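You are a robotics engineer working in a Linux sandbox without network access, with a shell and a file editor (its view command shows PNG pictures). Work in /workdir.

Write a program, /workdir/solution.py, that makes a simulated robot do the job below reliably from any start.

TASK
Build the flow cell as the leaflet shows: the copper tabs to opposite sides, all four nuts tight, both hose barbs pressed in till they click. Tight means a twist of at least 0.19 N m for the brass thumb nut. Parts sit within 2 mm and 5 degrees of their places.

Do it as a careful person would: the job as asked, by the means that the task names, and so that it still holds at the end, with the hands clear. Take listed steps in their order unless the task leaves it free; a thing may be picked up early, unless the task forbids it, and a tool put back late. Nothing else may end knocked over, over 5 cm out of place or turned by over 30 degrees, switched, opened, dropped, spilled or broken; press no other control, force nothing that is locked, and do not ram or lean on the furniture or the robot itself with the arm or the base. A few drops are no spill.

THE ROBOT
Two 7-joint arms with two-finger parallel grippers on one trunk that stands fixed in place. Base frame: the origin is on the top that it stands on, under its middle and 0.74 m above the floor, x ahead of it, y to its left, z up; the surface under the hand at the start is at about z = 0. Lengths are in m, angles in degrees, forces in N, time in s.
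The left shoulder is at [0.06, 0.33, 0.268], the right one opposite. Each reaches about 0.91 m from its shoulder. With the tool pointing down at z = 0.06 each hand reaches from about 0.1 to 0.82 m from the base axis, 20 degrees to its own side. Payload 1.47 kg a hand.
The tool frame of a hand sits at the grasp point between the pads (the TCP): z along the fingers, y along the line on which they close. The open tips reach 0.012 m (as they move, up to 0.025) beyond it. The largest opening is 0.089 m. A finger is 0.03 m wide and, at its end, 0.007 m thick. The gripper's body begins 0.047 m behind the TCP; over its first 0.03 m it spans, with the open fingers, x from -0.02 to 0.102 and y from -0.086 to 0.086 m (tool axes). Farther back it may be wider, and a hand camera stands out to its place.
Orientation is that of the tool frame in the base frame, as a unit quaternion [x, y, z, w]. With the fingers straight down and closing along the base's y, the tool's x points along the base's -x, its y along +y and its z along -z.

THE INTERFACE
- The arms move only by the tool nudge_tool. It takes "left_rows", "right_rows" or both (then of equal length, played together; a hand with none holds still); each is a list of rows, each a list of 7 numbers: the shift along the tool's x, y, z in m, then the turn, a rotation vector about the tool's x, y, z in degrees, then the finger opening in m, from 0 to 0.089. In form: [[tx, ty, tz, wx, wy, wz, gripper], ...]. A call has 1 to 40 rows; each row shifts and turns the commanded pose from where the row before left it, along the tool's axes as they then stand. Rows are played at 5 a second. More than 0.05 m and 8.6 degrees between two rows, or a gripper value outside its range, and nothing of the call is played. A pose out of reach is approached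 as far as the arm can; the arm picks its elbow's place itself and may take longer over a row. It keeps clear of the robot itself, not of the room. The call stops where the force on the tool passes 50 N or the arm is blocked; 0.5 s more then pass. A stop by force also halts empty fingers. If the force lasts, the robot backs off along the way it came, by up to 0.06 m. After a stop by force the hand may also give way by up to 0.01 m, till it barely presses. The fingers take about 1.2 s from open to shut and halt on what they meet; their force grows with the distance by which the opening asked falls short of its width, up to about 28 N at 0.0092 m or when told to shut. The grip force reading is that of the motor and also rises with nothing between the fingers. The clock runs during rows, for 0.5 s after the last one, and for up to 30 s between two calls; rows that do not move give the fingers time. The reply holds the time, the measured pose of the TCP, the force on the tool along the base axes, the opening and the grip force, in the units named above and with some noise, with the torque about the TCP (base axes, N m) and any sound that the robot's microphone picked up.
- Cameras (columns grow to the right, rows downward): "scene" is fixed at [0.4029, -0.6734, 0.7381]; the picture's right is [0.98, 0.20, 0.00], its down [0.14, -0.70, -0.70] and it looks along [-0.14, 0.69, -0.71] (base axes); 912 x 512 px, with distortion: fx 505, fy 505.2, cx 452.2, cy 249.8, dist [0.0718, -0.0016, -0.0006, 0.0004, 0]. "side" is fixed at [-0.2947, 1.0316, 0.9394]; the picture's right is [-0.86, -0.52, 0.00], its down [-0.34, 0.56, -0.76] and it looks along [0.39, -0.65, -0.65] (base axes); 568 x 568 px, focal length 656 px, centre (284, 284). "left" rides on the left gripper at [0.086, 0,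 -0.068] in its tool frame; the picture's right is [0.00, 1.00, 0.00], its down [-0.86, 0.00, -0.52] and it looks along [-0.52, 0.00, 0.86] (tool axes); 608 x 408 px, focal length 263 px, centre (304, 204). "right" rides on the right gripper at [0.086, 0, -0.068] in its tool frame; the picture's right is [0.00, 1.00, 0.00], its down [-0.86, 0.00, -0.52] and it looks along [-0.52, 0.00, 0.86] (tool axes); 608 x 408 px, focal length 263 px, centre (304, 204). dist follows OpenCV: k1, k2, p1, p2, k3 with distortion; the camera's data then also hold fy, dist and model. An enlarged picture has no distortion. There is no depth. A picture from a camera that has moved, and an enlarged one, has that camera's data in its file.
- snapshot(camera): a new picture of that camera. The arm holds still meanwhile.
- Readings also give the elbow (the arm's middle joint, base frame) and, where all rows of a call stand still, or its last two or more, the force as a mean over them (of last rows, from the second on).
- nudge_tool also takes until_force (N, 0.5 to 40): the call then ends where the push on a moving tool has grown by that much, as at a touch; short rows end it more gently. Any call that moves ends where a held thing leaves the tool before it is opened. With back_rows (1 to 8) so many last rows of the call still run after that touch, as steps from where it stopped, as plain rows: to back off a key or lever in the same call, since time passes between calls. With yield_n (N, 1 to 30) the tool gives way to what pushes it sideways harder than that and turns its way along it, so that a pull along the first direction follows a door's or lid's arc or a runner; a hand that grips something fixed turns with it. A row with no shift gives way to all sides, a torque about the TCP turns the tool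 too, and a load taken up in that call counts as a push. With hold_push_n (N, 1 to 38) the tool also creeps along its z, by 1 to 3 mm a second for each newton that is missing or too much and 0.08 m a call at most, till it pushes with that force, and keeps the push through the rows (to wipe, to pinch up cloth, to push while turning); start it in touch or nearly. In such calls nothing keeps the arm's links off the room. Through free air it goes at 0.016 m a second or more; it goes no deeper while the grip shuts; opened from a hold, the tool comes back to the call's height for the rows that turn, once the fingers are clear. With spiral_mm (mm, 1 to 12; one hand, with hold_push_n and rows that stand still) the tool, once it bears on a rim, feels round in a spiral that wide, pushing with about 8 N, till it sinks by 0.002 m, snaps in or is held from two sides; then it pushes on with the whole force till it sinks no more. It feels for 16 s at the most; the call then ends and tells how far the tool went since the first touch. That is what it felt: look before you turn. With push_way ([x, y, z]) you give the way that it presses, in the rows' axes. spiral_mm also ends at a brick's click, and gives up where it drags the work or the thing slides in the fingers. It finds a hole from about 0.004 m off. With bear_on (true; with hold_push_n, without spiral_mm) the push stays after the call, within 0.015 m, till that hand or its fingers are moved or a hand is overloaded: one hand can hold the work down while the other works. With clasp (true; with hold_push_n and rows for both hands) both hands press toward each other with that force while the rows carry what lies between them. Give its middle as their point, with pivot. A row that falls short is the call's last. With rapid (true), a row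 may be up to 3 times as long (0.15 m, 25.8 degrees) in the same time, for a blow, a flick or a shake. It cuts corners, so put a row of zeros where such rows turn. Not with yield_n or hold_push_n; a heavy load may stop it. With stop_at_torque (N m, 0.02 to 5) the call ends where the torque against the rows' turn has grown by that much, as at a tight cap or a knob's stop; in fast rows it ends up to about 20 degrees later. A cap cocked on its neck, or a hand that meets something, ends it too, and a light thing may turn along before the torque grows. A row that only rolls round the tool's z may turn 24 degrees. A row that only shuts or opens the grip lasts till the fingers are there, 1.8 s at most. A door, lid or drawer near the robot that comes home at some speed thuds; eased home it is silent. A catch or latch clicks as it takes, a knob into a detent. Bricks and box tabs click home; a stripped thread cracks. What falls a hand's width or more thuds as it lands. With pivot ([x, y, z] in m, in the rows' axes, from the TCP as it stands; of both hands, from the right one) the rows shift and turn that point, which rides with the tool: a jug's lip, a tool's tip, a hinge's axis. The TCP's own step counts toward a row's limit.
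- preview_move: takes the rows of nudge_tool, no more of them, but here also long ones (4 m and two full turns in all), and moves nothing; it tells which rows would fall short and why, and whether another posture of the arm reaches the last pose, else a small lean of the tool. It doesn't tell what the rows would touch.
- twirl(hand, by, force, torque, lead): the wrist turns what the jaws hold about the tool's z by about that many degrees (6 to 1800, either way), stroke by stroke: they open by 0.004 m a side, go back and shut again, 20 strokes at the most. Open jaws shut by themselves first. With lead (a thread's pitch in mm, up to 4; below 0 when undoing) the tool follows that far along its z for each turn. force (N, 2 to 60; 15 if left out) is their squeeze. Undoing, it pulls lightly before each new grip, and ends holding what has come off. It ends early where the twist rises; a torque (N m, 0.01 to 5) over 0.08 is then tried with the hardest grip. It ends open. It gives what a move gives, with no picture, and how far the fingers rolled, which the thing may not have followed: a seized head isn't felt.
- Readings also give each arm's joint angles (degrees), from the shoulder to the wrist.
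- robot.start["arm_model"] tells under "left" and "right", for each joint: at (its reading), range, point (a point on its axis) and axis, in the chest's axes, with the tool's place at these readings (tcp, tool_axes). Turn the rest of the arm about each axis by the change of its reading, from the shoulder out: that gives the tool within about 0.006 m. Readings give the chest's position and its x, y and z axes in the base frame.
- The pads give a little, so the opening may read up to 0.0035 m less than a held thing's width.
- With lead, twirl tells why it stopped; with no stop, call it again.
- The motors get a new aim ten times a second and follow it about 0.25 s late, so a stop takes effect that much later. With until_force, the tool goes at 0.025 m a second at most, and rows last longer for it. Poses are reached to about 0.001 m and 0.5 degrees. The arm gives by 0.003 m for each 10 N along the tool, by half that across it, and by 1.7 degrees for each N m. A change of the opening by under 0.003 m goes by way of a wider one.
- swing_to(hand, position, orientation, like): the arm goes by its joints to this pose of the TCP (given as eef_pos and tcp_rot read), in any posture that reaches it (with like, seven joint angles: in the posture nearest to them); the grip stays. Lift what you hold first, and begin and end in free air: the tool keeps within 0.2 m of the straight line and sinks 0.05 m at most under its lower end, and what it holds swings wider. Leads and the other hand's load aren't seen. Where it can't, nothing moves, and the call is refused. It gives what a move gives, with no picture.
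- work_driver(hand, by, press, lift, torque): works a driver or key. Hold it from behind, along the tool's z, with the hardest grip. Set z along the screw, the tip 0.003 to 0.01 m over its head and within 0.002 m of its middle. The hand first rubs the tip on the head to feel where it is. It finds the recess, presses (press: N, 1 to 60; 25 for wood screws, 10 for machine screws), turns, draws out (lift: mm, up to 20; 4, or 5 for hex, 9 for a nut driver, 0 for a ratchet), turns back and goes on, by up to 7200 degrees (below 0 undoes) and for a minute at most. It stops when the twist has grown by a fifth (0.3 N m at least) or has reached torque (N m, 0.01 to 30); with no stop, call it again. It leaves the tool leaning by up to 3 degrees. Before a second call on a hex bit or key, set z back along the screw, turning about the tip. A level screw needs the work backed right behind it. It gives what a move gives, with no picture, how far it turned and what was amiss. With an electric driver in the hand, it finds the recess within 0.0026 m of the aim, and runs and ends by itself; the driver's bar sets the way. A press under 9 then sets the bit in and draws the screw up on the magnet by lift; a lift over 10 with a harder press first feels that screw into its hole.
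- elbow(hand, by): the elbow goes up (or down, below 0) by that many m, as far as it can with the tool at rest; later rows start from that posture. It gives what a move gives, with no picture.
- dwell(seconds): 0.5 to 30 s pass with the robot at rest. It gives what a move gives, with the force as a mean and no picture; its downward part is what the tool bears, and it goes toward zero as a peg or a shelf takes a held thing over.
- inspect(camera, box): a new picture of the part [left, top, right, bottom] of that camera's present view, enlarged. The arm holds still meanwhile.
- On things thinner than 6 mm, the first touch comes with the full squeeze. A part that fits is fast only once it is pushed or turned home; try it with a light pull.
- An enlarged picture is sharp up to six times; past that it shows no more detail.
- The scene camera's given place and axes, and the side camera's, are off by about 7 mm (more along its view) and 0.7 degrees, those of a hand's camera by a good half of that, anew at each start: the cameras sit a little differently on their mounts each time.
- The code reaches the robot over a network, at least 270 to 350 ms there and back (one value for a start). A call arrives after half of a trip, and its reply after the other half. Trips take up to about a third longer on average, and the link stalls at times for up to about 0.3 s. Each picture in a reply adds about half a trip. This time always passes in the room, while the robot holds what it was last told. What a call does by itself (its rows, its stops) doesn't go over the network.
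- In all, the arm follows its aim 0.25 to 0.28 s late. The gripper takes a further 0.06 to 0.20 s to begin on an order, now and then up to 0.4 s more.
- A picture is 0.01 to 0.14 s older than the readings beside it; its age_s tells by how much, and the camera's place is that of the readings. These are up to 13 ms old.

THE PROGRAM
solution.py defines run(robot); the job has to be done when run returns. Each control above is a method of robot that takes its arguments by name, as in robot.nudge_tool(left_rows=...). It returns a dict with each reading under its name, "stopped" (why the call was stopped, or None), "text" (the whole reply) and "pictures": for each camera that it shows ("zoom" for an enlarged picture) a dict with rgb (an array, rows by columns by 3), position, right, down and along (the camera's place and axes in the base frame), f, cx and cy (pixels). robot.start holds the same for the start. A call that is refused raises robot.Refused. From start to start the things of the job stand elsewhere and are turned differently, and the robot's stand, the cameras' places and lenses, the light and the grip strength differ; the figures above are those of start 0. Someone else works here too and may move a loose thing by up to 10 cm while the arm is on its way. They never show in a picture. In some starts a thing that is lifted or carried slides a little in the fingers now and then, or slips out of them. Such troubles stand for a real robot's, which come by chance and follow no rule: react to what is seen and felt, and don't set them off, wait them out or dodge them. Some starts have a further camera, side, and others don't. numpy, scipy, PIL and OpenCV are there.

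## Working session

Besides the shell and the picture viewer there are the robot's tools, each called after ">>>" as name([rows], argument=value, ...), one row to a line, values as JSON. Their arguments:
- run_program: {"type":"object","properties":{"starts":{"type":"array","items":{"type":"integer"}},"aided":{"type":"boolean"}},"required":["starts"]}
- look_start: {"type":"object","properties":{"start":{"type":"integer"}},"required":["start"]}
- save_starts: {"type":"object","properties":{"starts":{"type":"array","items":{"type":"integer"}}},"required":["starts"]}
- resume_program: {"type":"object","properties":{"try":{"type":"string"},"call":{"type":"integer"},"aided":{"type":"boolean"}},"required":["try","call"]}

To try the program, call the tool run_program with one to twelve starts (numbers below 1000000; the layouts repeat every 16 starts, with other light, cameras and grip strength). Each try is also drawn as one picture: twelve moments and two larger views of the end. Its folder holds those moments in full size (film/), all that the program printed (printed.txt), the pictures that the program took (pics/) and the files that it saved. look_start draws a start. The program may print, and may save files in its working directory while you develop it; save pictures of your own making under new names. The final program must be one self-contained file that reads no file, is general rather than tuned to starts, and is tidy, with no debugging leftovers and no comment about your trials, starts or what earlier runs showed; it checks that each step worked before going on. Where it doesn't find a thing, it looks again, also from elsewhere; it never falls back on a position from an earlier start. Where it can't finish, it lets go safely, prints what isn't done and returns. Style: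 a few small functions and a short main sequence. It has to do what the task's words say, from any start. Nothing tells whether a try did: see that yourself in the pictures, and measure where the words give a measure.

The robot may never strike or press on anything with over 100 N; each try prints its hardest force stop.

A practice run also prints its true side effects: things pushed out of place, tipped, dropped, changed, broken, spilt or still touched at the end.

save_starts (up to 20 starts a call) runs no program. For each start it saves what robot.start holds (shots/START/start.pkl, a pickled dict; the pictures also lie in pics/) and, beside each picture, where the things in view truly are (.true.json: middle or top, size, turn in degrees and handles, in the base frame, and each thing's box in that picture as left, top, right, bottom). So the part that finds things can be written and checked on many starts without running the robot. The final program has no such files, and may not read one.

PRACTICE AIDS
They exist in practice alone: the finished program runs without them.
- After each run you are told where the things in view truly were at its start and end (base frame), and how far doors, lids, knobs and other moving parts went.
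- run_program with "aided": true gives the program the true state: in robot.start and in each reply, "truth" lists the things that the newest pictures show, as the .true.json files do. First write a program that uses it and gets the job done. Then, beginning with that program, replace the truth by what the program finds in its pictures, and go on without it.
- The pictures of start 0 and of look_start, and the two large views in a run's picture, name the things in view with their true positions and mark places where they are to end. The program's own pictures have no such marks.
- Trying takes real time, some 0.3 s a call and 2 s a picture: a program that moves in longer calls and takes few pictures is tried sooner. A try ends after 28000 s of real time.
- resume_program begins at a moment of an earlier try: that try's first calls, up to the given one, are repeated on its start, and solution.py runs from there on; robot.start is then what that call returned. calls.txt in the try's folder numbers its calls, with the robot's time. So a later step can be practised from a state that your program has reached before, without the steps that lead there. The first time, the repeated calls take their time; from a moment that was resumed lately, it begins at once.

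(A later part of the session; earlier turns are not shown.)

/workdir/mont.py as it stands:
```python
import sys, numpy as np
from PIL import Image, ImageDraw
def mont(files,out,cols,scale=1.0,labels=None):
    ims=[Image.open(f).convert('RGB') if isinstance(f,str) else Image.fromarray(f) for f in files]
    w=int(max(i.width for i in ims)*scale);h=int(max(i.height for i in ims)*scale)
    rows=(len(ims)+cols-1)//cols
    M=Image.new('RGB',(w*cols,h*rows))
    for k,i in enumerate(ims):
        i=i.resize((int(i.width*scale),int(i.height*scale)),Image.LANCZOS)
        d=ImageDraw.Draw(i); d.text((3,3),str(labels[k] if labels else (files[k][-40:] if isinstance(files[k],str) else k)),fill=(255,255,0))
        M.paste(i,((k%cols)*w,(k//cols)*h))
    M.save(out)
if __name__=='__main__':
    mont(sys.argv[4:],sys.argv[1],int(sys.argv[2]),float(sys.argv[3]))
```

View /workdir/v/a.png

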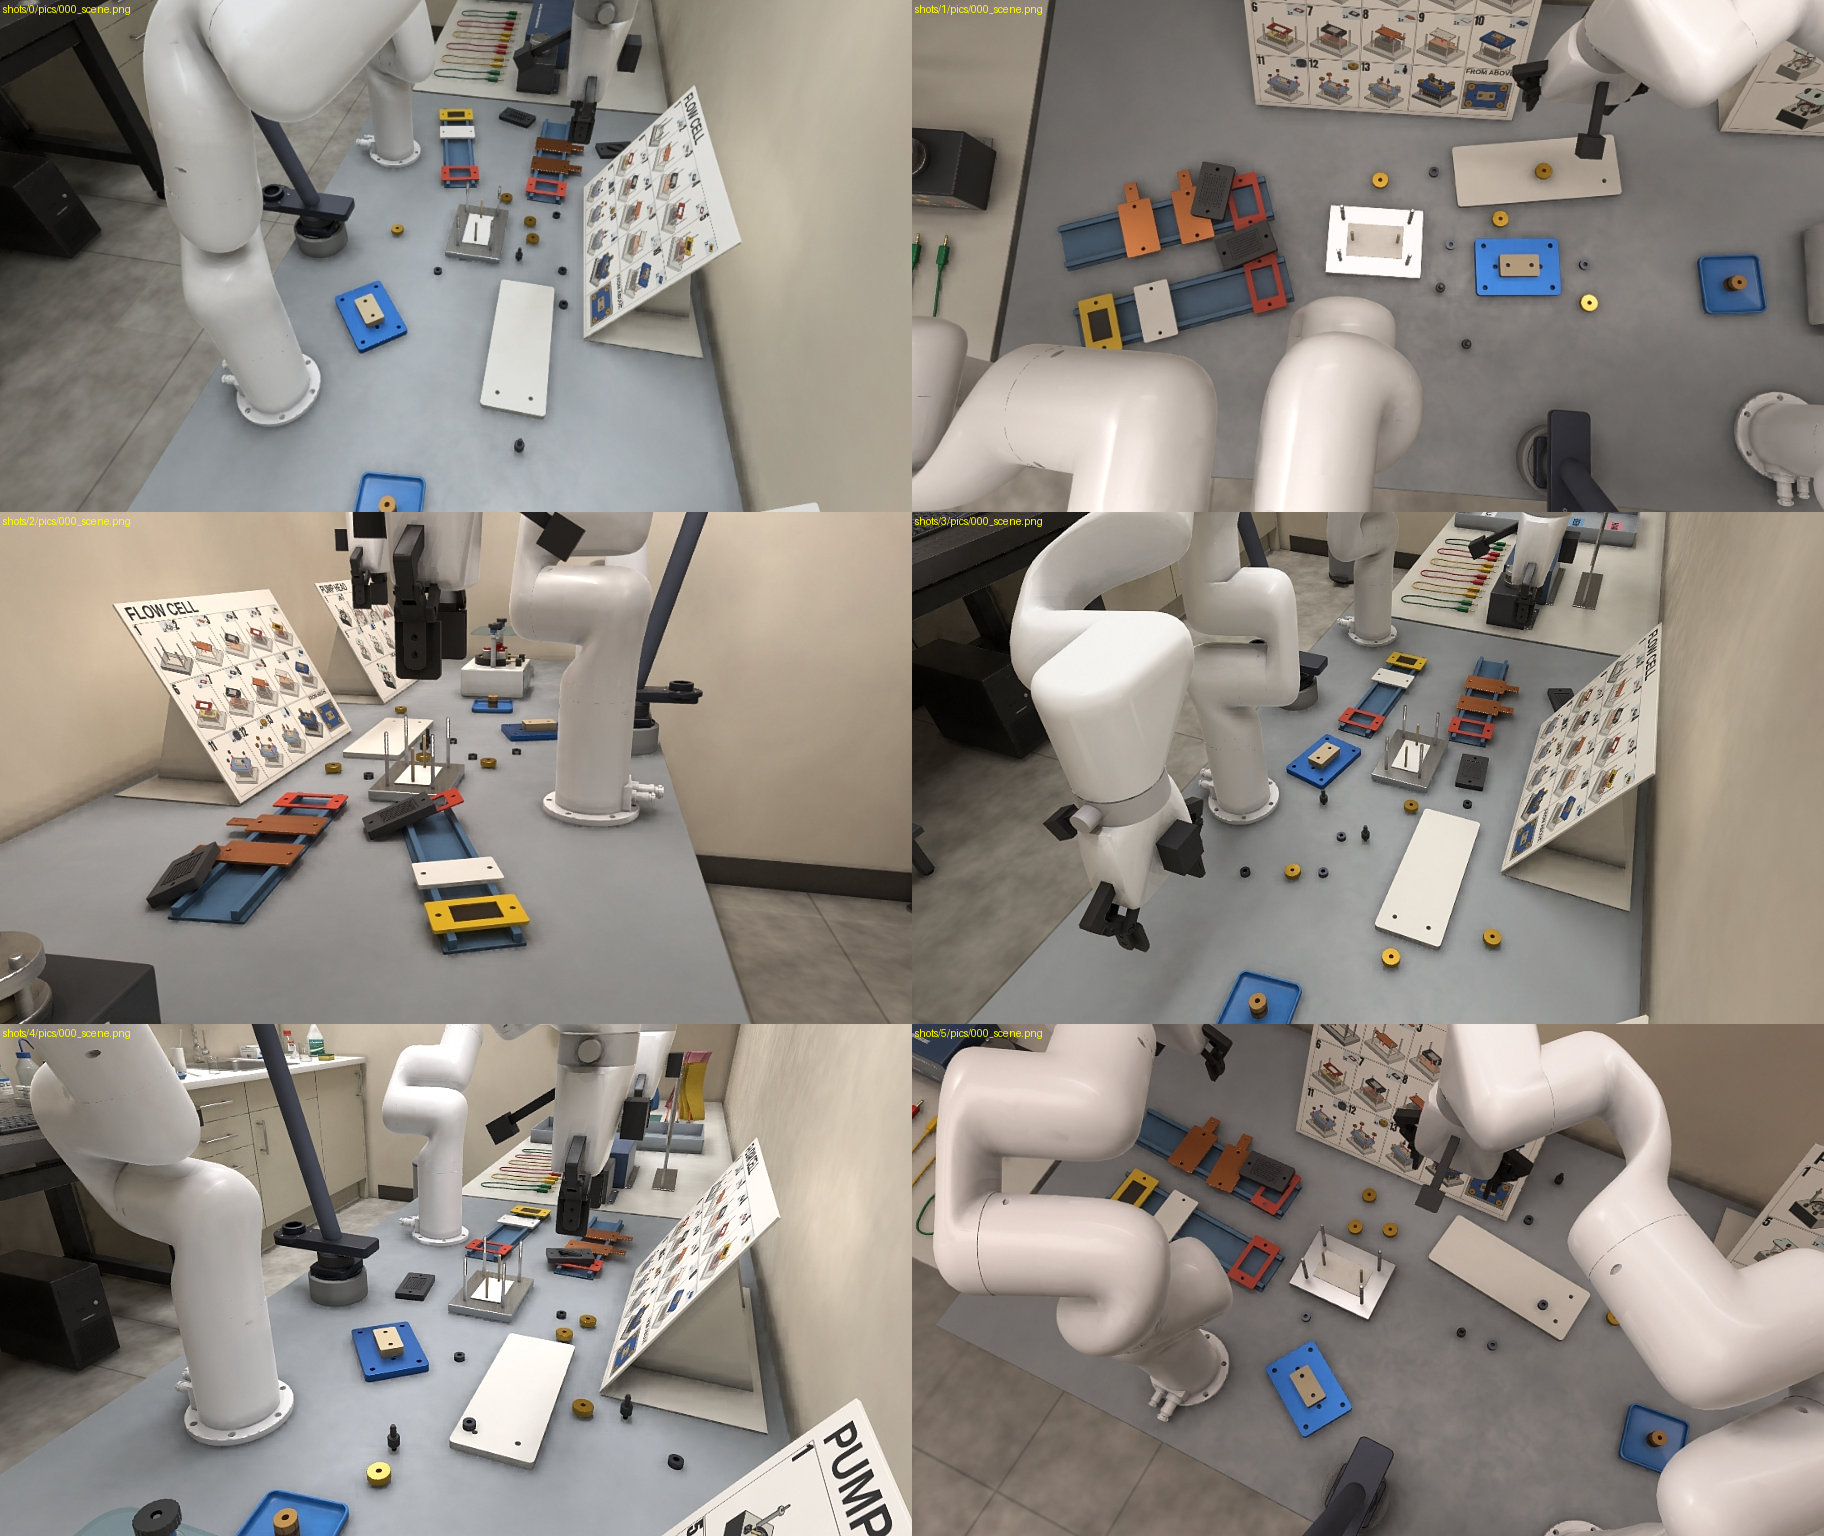

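View /workdir/v/b.png

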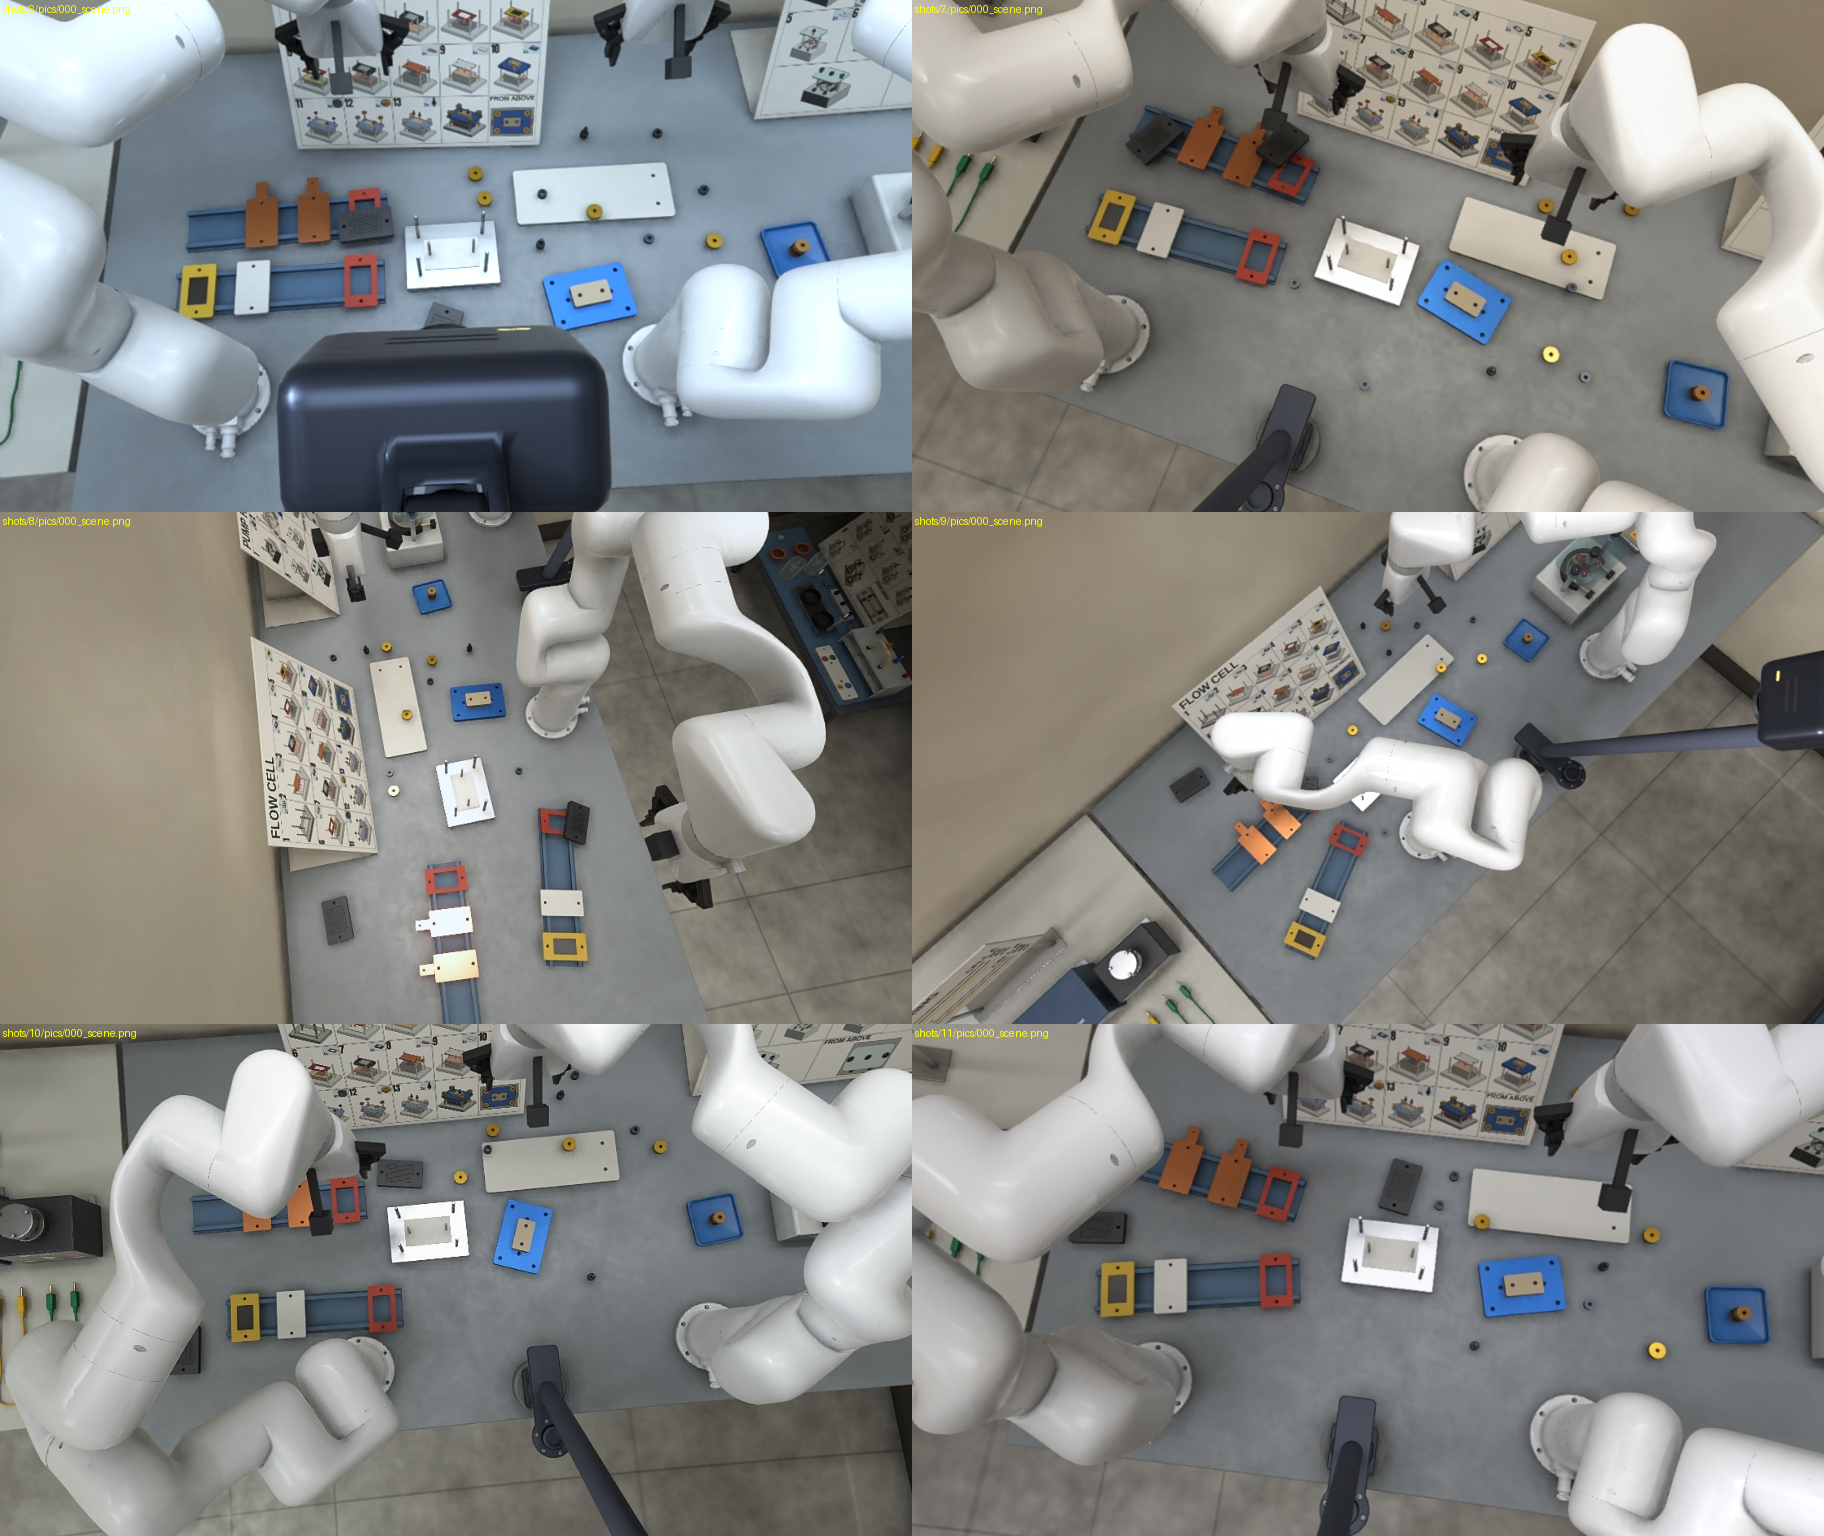

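View /workdir/v/c.png

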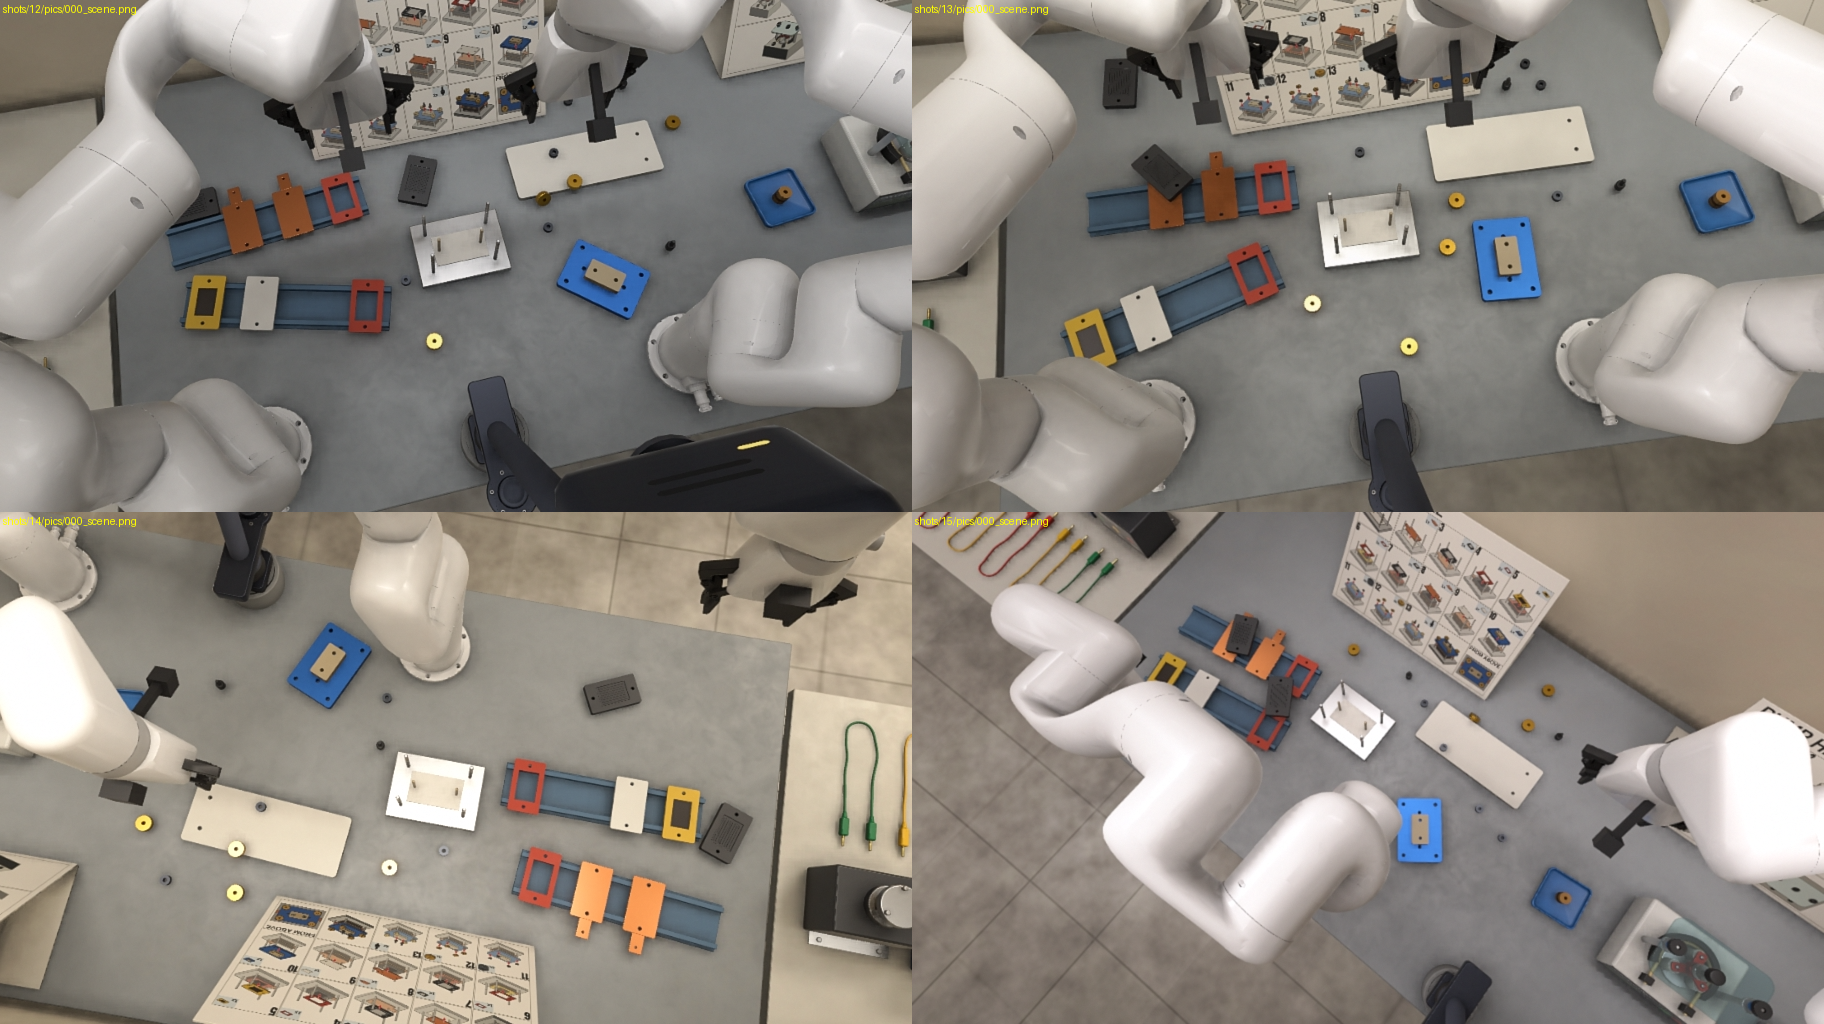

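```bash
cd /workdir; cat > truth.py <<'E'
import json,glob,pickle,sys
def truth(s):
    out=[]
    for f in sorted(glob.glob(f'shots/{s}/pics/*.true.json')):
        for t in json.load(open(f))['things']:
            if not any(o['name']==t['name'] and o.get('centre')==t.get('centre') for o in out): out.append(t)
    return sorted(out,key=lambda t:t['name'])
if __name__=='__main__':
  for s in sys.argv[1:]:
    d=pickle.load(open(f'shots/{s}/start.pkl','rb'))
    print('==',s,'L',d['left_eef_pos'],d['left_tcp_rot'],'R',d['right_eef_pos'],d['right_tcp_rot'],'chest',d['chest position'],d['arm_model']['left']['point'][0],d['arm_model']['right']['point'][0])
    last=None
    for t in truth(s):
        if t['name']!=last: print('\n ' if last else ' ',t['name'][:10],end=': ')
        last=t['name']
        print(t.get('centre'),int(t.get('yaw',0)),('T%s'%t.get('tilt')) if t.get('tilt') else '',end='; ')
    print()
E
python3 truth.py 0 1 2 3 4 5 6 7 8 9 10 11 12 13 14 15 | tr -d ' ' | sed 's/0\././g'
```

```text
==0L[.4632,.4532,.326][.0,1.0,.0,.0]R[.4623,.0209,.33][.0,1.0,.0,.0]chest[.0002,-.0001,.268][.06,.33,.0][.06,-.33,.0]
brassthum:[.413,.136,.007]14;[.354,.204,.007]-172;[.423,.084,.007]14;
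currentco:[.458,.421,.016]-2;[.456,.336,.016]-2;
endplate:[.155,-.167,.013]130;
gasket:[.438,.251,.015]-2;[.237,.264,.015]13;
graphitep:[.34,.547,.006]158;[.595,.442,.006]-164;
insulator:[.198,.429,.017]13;
membranef:[.179,.512,.016]13;
springwas:[.467,.172,.004]-32;[.488,.011,.004]-104;[.493,-.073,.004]-111;[.25,-.038,.004]-32;
==1L[.0685,.7302,.2409][.0,1.0,.0,.0]R[.4603,.0471,.2504][.0,1.0,.0,.0]chest[-.0002,-.0001,.268][.06,.33,.0][.06,-.33,.0]
brassthum:[.44,.02,.018]-18;[.411,.278,.007]60;[.236,-.055,.007]-6;
currentco:[.321,.655,.016]18;[.348,.574,.016]18;
endplate:[.285,.055,.013]-86;
gasket:[.361,.489,.015]18;[.233,.446,.017]18T2;
graphitep:[.372,.54,.023]173T1;[.289,.48,.022]116T6;
insulator:[.179,.608,.017]18;
membranef:[.152,.688,.016]18;
springwas:[.197,.254,.004]-61;[.315,.16,.004]50;[.433,.192,.004]-112;[.296,-.05,.004]-146;
==2L[.1863,.7102,.2602][.0,1.0,.0,.0]R[.4627,.0114,.2512][.0,1.0,.0,.0]chest[.0001,.0001,.268][.06,.33,.0][.06,-.33,.0]
brassthum:[.334,.154,.007]-88;[.47,-.192,.007]161;[.46,.24,.007]144;
currentco:[.431,.58,.016]3;[.436,.496,.016]3;
endplate:[.162,-.065,.013]20;
gasket:[.426,.41,.015]3;[.261,.431,.026]23T19;
graphitep:[.465,.641,.016]107T25;[.293,.45,.021]27T19;
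insulator:[.192,.587,.017]23;
membranef:[.159,.665,.016]23;
springwas:[.188,.077,.004]20;[.31,.029,.004]20;[.396,.257,.004]33;[.257,.122,.004]-6;
==3L[.4624,-.0184,.3117][.0,1.0,.0,.0]R[.2132,-.6999,.2439][.0,1.0,.0,.0]chest[-.0001,.0001,.268][.06,.33,.0][.06,-.33,.0]
brassthum:[.54,-.456,.007]132;[.416,-.539,.007]-135;[.219,-.452,.007]-146;
currentco:[.403,.184,.016]3;[.407,.099,.016]3;
endplate:[.153,-.181,.013]76;
gasket:[.396,.014,.015]3;[.175,-.039,.015]-3;
graphitep:[.429,-.109,.006]95;[.56,.191,.006]111;
insulator:[.185,.131,.017]-3;
membranef:[.19,.216,.016]-3;
springwas:[.442,-.197,.004]145;[.264,-.433,.004]142;[.147,-.477,.004]166;[.261,-.351,.004]-114;
==4L[.4476,.2914,.2724][-.001,1.0,.0,.0]R[.4309,-.169,.2609][.0,1.0,.0,.0]chest[-.0,.0,.2678][.06,.33,.0][.06,-.33,.0]
brassthum:[.429,.046,.007]-154;[.459,-.18,.007]-110;[.403,-.009,.007]18;
currentco:[.402,.428,.016]-4;[.397,.343,.016]-4;
endplate:[.17,-.143,.013]-51;
gasket:[.377,.259,.015]-4;[.191,.275,.015]-5;
graphitep:[.119,.066,.006]-81;[.358,.268,.023]-161;
insulator:[.207,.444,.017]-5;
membranef:[.215,.528,.016]-5;
springwas:[.568,-.231,.004]-1;[.385,.058,.004]25;[.34,-.269,.015]142;[.273,-.121,.004]-144;
==5L[.4237,.4808,.2781][.0,1.0,.0,.0]R[.3884,.0503,.3376][.0,1.0,.0,.0]chest[-.0001,.0,.2681][.06,.33,.0][.06,-.33,.0]
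brassthum:[.399,.202,.007]-61;[.421,.145,.007]66;[.441,-.254,.007]114;
currentco:[.421,.533,.016]-3;[.416,.456,.016]3;
endplate:[.113,.142,.013]57;
gasket:[.4,.36,.015]-5;[.263,.326,.015]-4;
graphitep:[.42,.387,.023]91;[.176,.631,.006]91;
insulator:[.274,.495,.017]-4;
membranef:[.28,.58,.016]-4;
springwas:[.217,.203,.004]-112;[.407,-.142,.015]-87;[.548,-.064,.004]112;[.31,-.094,.004]-117;
==6L[.4509,.1047,.2655][.0,1.0,.0,.0]R[.4392,-.3039,.2691][.0,1.0,.0,.0]chest[.0001,.0001,.268][.06,.33,.0][.06,-.33,.0]
brassthum:[.254,-.445,.007]171;[.406,-.07,.007]174;[.358,-.082,.007]-169;
currentco:[.353,.288,.016]2;[.356,.203,.016]2;
endplate:[.175,-.232,.013]98;
gasket:[.344,.118,.015]2;[.225,.128,.015]0;
graphitep:[.132,.008,.006]157;[.318,.117,.023]94;
insulator:[.225,.298,.017]0;
membranef:[.225,.383,.016]0;
springwas:[.35,-.449,.004]154;[.268,-.344,.004]-115;[.357,-.178,.015]151;[.465,-.392,.004]-162;
==7L[.4472,.1195,.2582][.0,1.0,.0,.0]R[.3982,-.2357,.3248][.0,1.0,.0,.0]chest[.0001,-.0002,.268][.06,.33,.0][.06,-.33,.0]
brassthum:[.425,-.33,.018]83;[.263,-.345,.007]-179;[.546,-.408,.007]81;
currentco:[.428,.322,.016]-2;[.425,.237,.016]-2;
endplate:[.3,-.191,.013]-103;
gasket:[.41,.152,.026]-2T19;[.257,.153,.015]4;
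graphitep:[.456,.187,.02]164T19;[.392,.398,.02]-24;
insulator:[.245,.322,.017]4;
membranef:[.239,.407,.016]4;
springwas:[.247,-.406,.004]-145;[.236,.081,.004]-66;[.12,-.083,.004]-29;[.378,-.348,.015]142;
==8L[.0683,.7303,.3511][.0,1.0,.0,.0]R[.4594,.0554,.2674][.0,1.0,.0,.0]chest[-.0001,.0,.2678][.06,.33,.0][.06,-.33,.0]
brassthum:[.47,.444,.007]51;[.407,.265,.018]-2;[.318,.123,.007]158;
currentco:[.421,.834,.016]-5;[.414,.749,.016]-5;
endplate:[.229,.259,.013]175;
gasket:[.392,.666,.015]-5;[.123,.596,.027]-12T21;
graphitep:[.631,.698,.006]-86;[.081,.603,.019]-115T21;
insulator:[.162,.761,.017]-12;
membranef:[.181,.844,.016]-12;
springwas:[.174,.454,.004]-129;[.472,.398,.004]-139;[.333,.178,.004]-105;[.562,.063,.004]-138;
==9L[.3699,.502,.3347][.0,1.0,.0,.0]R[.4623,.022,.2709][.0,1.0,.0,.0]chest[.0002,-.0001,.268][.06,.33,.0][.06,-.33,.0]
brassthum:[.519,.014,.007]-129;[.374,.276,.007]-89;[.331,-.003,.018]-134;
currentco:[.344,.647,.016]2;[.346,.562,.016]2;
endplate:[.223,.082,.013]-166;
gasket:[.334,.477,.015]2;[.179,.477,.015]22;
graphitep:[.337,.475,.023]-53;[.561,.668,.006]-100;
insulator:[.115,.635,.017]22;
membranef:[.083,.714,.016]22;
springwas:[.13,.401,.004]154;[.463,-.048,.004]-3;[.362,.371,.004]-115;[.369,-.164,.004]110;
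==10L[.349,.3038,.3415][.0,1.0,.0,.0]R[.4621,.0207,.3342][.0,1.0,.0,.0]chest[.0001,-.0001,.2681][.06,.33,.0][.06,-.33,.0]
brassthum:[.432,-.285,.007]12;[.452,-.108,.018]24;[.498,.035,.007]-163;
currentco:[.4,.502,.016]0;[.4,.417,.016]0;
endplate:[.283,-.001,.013]161;
gasket:[.386,.332,.015]0;[.171,.28,.015]-2;
graphitep:[.43,.224,.006]-98;[.13,.651,.006]-3;
insulator:[.176,.45,.017]-2;
membranef:[.179,.535,.016]-2;
springwas:[.472,-.243,.004]-10;[.478,.364,.004]83;[.459,.049,.015]87;[.594,-.139,.004]14;
==11L[.4495,.1096,.2725][.0,1.0,.0,.0]R[.3921,-.2454,.341][-.001,1.0,.0,.0]chest[-.0001,-.0,.268][.06,.33,.0][.06,-.33,.0]
brassthum:[.393,-.435,.007]23;[.208,-.451,.007]-140;[.381,-.162,.018]19;
currentco:[.432,.343,.016]-9;[.419,.259,.016]-9;
endplate:[.285,-.236,.013]-77;
gasket:[.391,.178,.015]-9;[.245,.159,.015]10;
graphitep:[.43,-.023,.006]-11;[.298,.466,.006]96;
insulator:[.214,.326,.017]10;
membranef:[.199,.41,.016]10;
springwas:[.269,-.345,.004]68;[.406,-.091,.004]-100;[.553,-.358,.004]99;[.46,-.11,.004]20;
==12L[.3752,.1121,.3401][.0,1.0,.0,.0]R[.3554,-.1645,.3318][.0,1.0,.0,.0]chest[.0,-.0001,.2679][.06,.33,.0][.06,-.33,.0]
brassthum:[.165,.055,.007]-96;[.459,-.444,.007]49;[.381,-.238,.018]21;
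currentco:[.441,.327,.016]5;[.449,.242,.016]5;
endplate:[.206,-.238,.013]50;
gasket:[.442,.156,.015]5;[.245,.149,.015]-14;
graphitep:[.45,.022,.006]-24;[.483,.406,.006]94;
insulator:[.287,.314,.017]-14;
membranef:[.307,.396,.016]-14;
springwas:[.276,.079,.004]-159;[.547,-.277,.004]-10;[.445,-.22,.015]41;[.316,-.175,.004]-3;
==13L[.4364,.1539,.2824][.0,1.0,.0,.0]R[.3763,-.1084,.3229][.0,1.0,.0,.0]chest[-.0001,.0001,.2679][.06,.33,.0][.06,-.33,.0]
brassthum:[.202,.08,.007]-180;[.117,-.055,.007]-73;[.338,-.167,.007]14;
currentco:[.413,.29,.016]0;[.414,.205,.016]0;
endplate:[.233,-.227,.013]-3;
gasket:[.4,.12,.015]0;[.262,.165,.015]16;
graphitep:[.444,.29,.023]-140;[.623,.353,.006]-5;
insulator:[.213,.328,.017]16;
membranef:[.189,.409,.016]16;
springwas:[.569,-.327,.004]16;[.526,-.345,.004]79;[.325,-.329,.004]-21;[.446,-.026,.004]-19;
==14L[.0681,.7305,.3512][.0,1.0,.0,.0]R[.3874,.0573,.2781][.0,1.0,.0,.0]chest[.0,-.0001,.268][.06,.33,.0][.06,-.33,.0]
brassthum:[.462,.084,.018]-6;[.447,-.075,.007]101;[.529,.096,.007]-124;
currentco:[.448,.74,.016]-5;[.44,.656,.016]-5;
endplate:[.126,.159,.013]157;
gasket:[.418,.572,.015]-5;[.275,.528,.015]0;
graphitep:[.088,.647,.006]115;[.291,.861,.006]-20;
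insulator:[.275,.698,.017]0;
membranef:[.275,.783,.016]0;
springwas:[.404,.412,.004]40;[.388,.104,.015]49;[.529,-.019,.004]124;[.165,.268,.004]41;
==15L[.0682,.7305,.2567][.0,1.0,.0,.0]R[.3892,.0432,.3227][.0,1.0,.0,.0]chest[.0001,-.0002,.2679][.06,.33,.0][.06,-.33,.0]
brassthum:[.623,.191,.007]-13;[.532,.18,.007]93;[.474,.279,.012]26T59;
currentco:[.301,.807,.016]10;[.315,.723,.016]10;
endplate:[.212,.227,.013]-142;
gasket:[.315,.637,.015]10;[.181,.614,.015]11;
graphitep:[.309,.792,.023]-154;[.251,.636,.023]-146;
insulator:[.153,.781,.017]10;
membranef:[.139,.865,.016]10;
springwas:[.381,.291,.015]157;[.438,.384,.004]0;[.324,.156,.004]-124;[.305,.085,.004]-85;
```

```bash
cd /workdir; cat > solution.py <<'E'
import numpy as np
def run(robot):
    for box in ([180,150,360,280],[300,150,500,280],[170,260,370,400],[330,260,560,400]):
        r=robot.inspect(camera='right',box=box)
        print(r['text'])
        print({k:(v if k!='rgb' else v.shape) for k,v in r['pictures']['zoom'].items()})
    r=robot.nudge_tool(right_rows=[[-0.01,0.02,0.0,0,0,0,0.089]]*4)
    print(r['text']); print(r.keys(), r['pictures'].keys())
    for t in r.get('truth',[]): print(t)
    r=robot.snapshot(camera='right')
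    print(r['text']); print(r.keys(), r['pictures'].keys())
    r=robot.preview_move(right_rows=[[-0.01,0.02,0.0,0,0,0,0.089],[0,0,0,0,0,120,0.089],[0,0,0,0,0,-300,0.089]])
    print(r)
E
```

```text
(no output)
```

>>> run_program(starts=[0], aided=true)

```text
start 0: the program ran to its end; ended at 4 s after 7 calls; force stops 0; side effects: none; picture: runs/002_start0/film.png
truly, at the start (base frame, m): current collector middle [0.458, 0.421, 0.016], turned -2.0 degrees; graphite plate middle [0.34, 0.547, 0.006], turned 158.0 degrees; gasket middle [0.438, 0.251, 0.015], turned -2.0 degrees; membrane frame middle [0.179, 0.512, 0.016], turned 13.0 degrees; gasket middle [0.237, 0.264, 0.015], turned 13.0 degrees; graphite plate middle [0.595, 0.442, 0.006], turned -164.0 degrees; current collector middle [0.456, 0.336, 0.016], turned -2.0 degrees; insulator plate middle [0.198, 0.429, 0.017], turned 13.0 degrees; end plate middle [0.155, -0.167, 0.013], turned 130.0 degrees; spring washer middle [0.467, 0.172, 0.004], turned -32.0 degrees; spring washer middle [0.488, 0.011, 0.004], turned -104.0 degrees; spring washer middle [0.493, -0.073, 0.004], turned -111.0 degrees; spring washer middle [0.25, -0.038, 0.004], turned -32.0 degrees; brass thumb nut middle [0.413, 0.136, 0.007], turned 14.0 degrees; brass thumb nut middle [0.354, 0.204, 0.007], turned -172.0 degrees; brass thumb nut middle [0.423, 0.084, 0.007], turned 14.0 degrees
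truly, at the end (base frame, m): current collector middle [0.458, 0.421, 0.016], turned -2.0 degrees; graphite plate middle [0.34, 0.547, 0.006], turned 158.0 degrees; gasket middle [0.438, 0.251, 0.015], turned -2.0 degrees; membrane frame middle [0.179, 0.512, 0.016], turned 13.0 degrees; gasket middle [0.237, 0.264, 0.015], turned 13.0 degrees; graphite plate middle [0.595, 0.442, 0.006], turned -164.0 degrees; current collector middle [0.456, 0.336, 0.016], turned -2.0 degrees; insulator plate middle [0.198, 0.429, 0.017], turned 13.0 degrees; end plate middle [0.155, -0.167, 0.013], turned 130.0 degrees; spring washer middle [0.467, 0.172, 0.004], turned -32.0 degrees; spring washer middle [0.488, 0.011, 0.004], turned -104.0 degrees; spring washer middle [0.493, -0.073, 0.004], turned -111.0 degrees; spring washer middle [0.25, -0.038, 0.004], turned -32.0 degrees; brass thumb nut middle [0.413, 0.136, 0.007], turned 14.0 degrees; brass thumb nut middle [0.354, 0.204, 0.007], turned -172.0 degrees; brass thumb nut middle [0.423, 0.084, 0.007], turned 14.0 degrees
d fall short': 'row 3 (row 3: joint 7 at its end (1 is at the shoulder); short by 0.001 m and 120.0 degrees; another posture of the arm reaches the last pose)', 'truth': [{'name': 'current collector', 'centre': [0.458, 0.421, 0.016], 'size': [0.118, 0.052, 0.003], 'yaw': -2.0, 'tilt': 0, 'foot_top_z': [0.014, 0.017]}, {'name': 'graphite plate', 'centre': [0.34, 0.547, 0.006], 'size': [0.088, 0.052, 0.012], 'yaw': 158.0, 'tilt': 0, 'foot_top_z': [0.0, 0.012]}, {'name': 'gasket', 'centre': [0.438, 0.251, 0.015], 'size': [0.088, 0.052, 0.002], 'yaw': -2.0, 'tilt': 0, 'foot_top_z': [0.014, 0.017]}, {'name': 'membrane frame', 'centre': [0.179, 0.512, 0.016], 'size': [0.088, 0.052, 0.004], 'yaw': 13.0, 'tilt':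 0, 'foot_top_z': [0.014, 0.018]}, {'name': 'gasket', 'centre': [0.237, 0.264, 0.015], 'size': [0.088, 0.052, 0.002], 'yaw': 13.0, 'tilt': 0, 'foot_top_z': [0.014, 0.017]}, {'name': 'graphite plate', 'centre': [0.595, 0.442, 0.006], 'size': [0.088, 0.052, 0.012], 'yaw': -164.0, 'tilt': 0, 'foot_top_z': [0.0, 0.012]}, {'name': 'current collector', 'centre': [0.456, 0.336, 0.016], 'size': [0.118, 0.052, 0.003], 'yaw': -2.0, 'tilt': 0, 'foot_top_z': [0.014, 0.017]}, {'name': 'insulator plate', 'centre': [0.198, 0.429, 0.017], 'size': [0.088, 0.052, 0.005], 'yaw': 13.0, 'tilt': 0, 'foot_top_z': [0.014, 0.019]}, {'name': 'end plate', 'centre': [0.155, -0.167, 0.013], 'size': [0.13, 0.09, 0.026], 'yaw': 130.0, 'tilt': 0, 'foot_top_z': [0.0, 0.026]}, {'name': 'spring washer', 'centre': [0.467, 0.172, 0.004], 'size': [0.016, 0.016, 0.008], 'yaw': -32.0, 'tilt': 0, 'foot_top_z': [0.0, 0.008]}, {'name': 'spring washer', 'centre': [0.488, 0.011, 0.004], 'size': [0.016, 0.016, 0.008], 'yaw': -104.0, 'tilt': 0, 'foot_top_z': [0.0, 0.008]}, {'name': 'spring washer', 'centre': [0.493, -0.073, 0.004], 'size': [0.016, 0.016, 0.008], 'yaw': -111.0, 'tilt': 0, 'foot_top_z': [0.0, 0.008]}, {'name': 'spring washer', 'centre': [0.25, -0.038, 0.004], 'size': [0.016, 0.016, 0.008], 'yaw': -32.0, 'tilt': 0, 'foot_top_z': [0.0, 0.008]}, {'name': 'brass thumb nut', 'centre': [0.413, 0.136, 0.007], 'size': [0.026, 0.026, 0.013], 'yaw': 14.0, 'tilt': 0, 'foot_top_z': [0.0, 0.013]}, {'name': 'brass thumb nut', 'centre': [0.354, 0.204, 0.007], 'size': [0.026, 0.026, 0.013], 'yaw': -172.0, 'tilt': 0, 'foot_top_z': [0.0, 0.013]}, {'name': 'brass thumb nut', 'centre': [0.423, 0.084, 0.007], 'size': [0.026, 0.026, 0.013], 'yaw': 14.0, 'tilt': 0, 'foot_top_z': [0.0, 0.013]}], 'pictures': {}}
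```

```bash
cd /workdir; ls -R runs/002_start0; cut -c1-600 runs/002_start0/printed.txt | grep -v "^{'name" | head -120 | grep -v -E "^(left_|chest)"; cat runs/002_start0/calls.txt | cut -c1-200
```

```text
runs/002_start0:
calls.txt
film
film.png
pics
printed.txt
solution.py

runs/002_start0/film:
00_0s.png
01_0s.png
02_0s.png
03_0s.png
04_0s.png
05_0s.png
06_4s.png
07_4s.png
08_4s.png
09_4s.png
10_4s.png
11_4s.png

runs/002_start0/pics:
000_left.json
000_left.png
000_right.json
000_right.png
000_scene.json
000_scene.png
000_side.json
000_side.png
001_zoom.json
001_zoom.png
002_zoom.json
002_zoom.png
003_zoom.json
003_zoom.png
004_zoom.json
004_zoom.png
006_right.json
006_right.png
3.14 times; it has an f, cx and cy of its own
{'position': array([0.3756, 0.0209, 0.3986]), 'right': array([ 1.e-04,  1.e+00, -5.e-04]), 'down': array([8.558e-01, 2.000e-04, 5.172e-01]), 'along': array([ 5.172e-01, -4.000e-04, -8.558e-01]), 'f': 826.6, 'cx': 410.7, 'cy': 169.5, 'age_s': 0.022, 'rgb': (408, 608, 3)}
3.04 times; it has an f, cx and cy of its own
{'position': array([0.3755, 0.0209, 0.3986]), 'right': array([-0.e+00,  1.e+00, -5.e-04]), 'down': array([8.560e-01, 2.000e-04, 5.169e-01]), 'along': array([ 5.169e-01, -4.000e-04, -8.560e-01]), 'f': 800.7, 'cx': 12.2, 'cy': 170.6, 'age_s': 0.034, 'rgb': (408, 608, 3)}
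2.91 times; it has an f, cx and cy of its own
{'position': array([0.3755, 0.0209, 0.3985]), 'right': array([-0.e+00,  1.e+00, -6.e-04]), 'down': array([8.560e-01, 3.000e-04, 5.168e-01]), 'along': array([ 5.168e-01, -5.000e-04, -8.560e-01]), 'f': 767.6, 'cx': 403.1, 'cy': -163.2, 'age_s': 0.019, 'rgb': (408, 608, 3)}
2.64 times; it has an f, cx and cy of its own
{'position': array([0.3755, 0.0209, 0.3985]), 'right': array([-0.e+00,  1.e+00, -6.e-04]), 'down': array([8.560e-01, 3.000e-04, 5.168e-01]), 'along': array([ 5.168e-01, -5.000e-04, -8.560e-01]), 'f': 696.2, 'cx': -68.7, 'cy': -129.1, 'age_s': 0.024, 'rgb': (408, 608, 3)}
time: 3.6
right_eef_pos: [0.5034, 0.1, 0.3288]
right_tcp_rot: [0.0, 1.0, -0.001, -0.001]
right_ft_force: [0.2, 0.9, -0.6]
right_wrist_torque: [-0.01, 0.0, -0.02]
right_gripper_width: 0.0888
right_gripper_force: 0.0
right_joint angles: [38.7, 33.0, 9.5, 55.2, -5.2, 92.3, -133.5]
right_elbow: [0.2131, -0.1963, 0.4827]
right joints allow a turn about the tool's z of: [320.0, -40.0]
dict_keys(['stopped', 'text', 'time', 'left_eef_pos', 'left_tcp_rot', 'left_ft_force', 'left_wrist_torque', 'left_gripper_width', 'left_gripper_force', 'left_joint angles', 'left_elbow', 'right_eef_pos', 'right_tcp_rot', 'right_ft_force', 'right_wrist_torque', 'right_gripper_width', 'right_gripper_force', 'right_joint angles', 'right_elbow', "right joints allow a turn about the tool's z of", 'chest position', 'chest axes', 'truth', 'pictures']) dict_keys([])
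taken
dict_keys(['stopped', 'text', 'taken', 'truth', 'pictures']) dict_keys(['right'])
{'stopped': None, 'text': 'right hand would fall short: row 3 (row 3: joint 7 at its end (1 is at the shoulder); short by 0.001 m and 120.0 degrees; another posture of the arm reaches the last pose)', 'right hand would fall short': 'row 3 (row 3: joint 7 at its end (1 is at the shoulder); short by 0.001 m and 120.0 degrees; another posture of the arm reaches the last pose)', 'truth': [{'name': 'current collector', 'centre': [0.458, 0.421, 0.016], 'size': [0.118, 0.052, 0.003], 'yaw': -2.0, 'tilt': 0, 'foot_top_z': [0.014, 0.017]}, {'name': 'graphite plate', 'centre': [0.34, 0.547, 0.006], 'siz
1 0.2 s inspect
2 0.7 s inspect
3 1.2 s inspect
4 1.6 s inspect
5 3.6 s nudge_tool
6 3.9 s snapshot
7 4.3 s preview_move
```

```bash
cd /workdir; python3 - <<'E'
from PIL import Image
import numpy as np
from mont import mont
mont([np.array(Image.open(f'runs/002_start0/pics/00{i}_zoom.png').rotate(180)) for i in (4,3,2,1)],'v/a.png',2,1.4)
E
```

```text
(no output)
```

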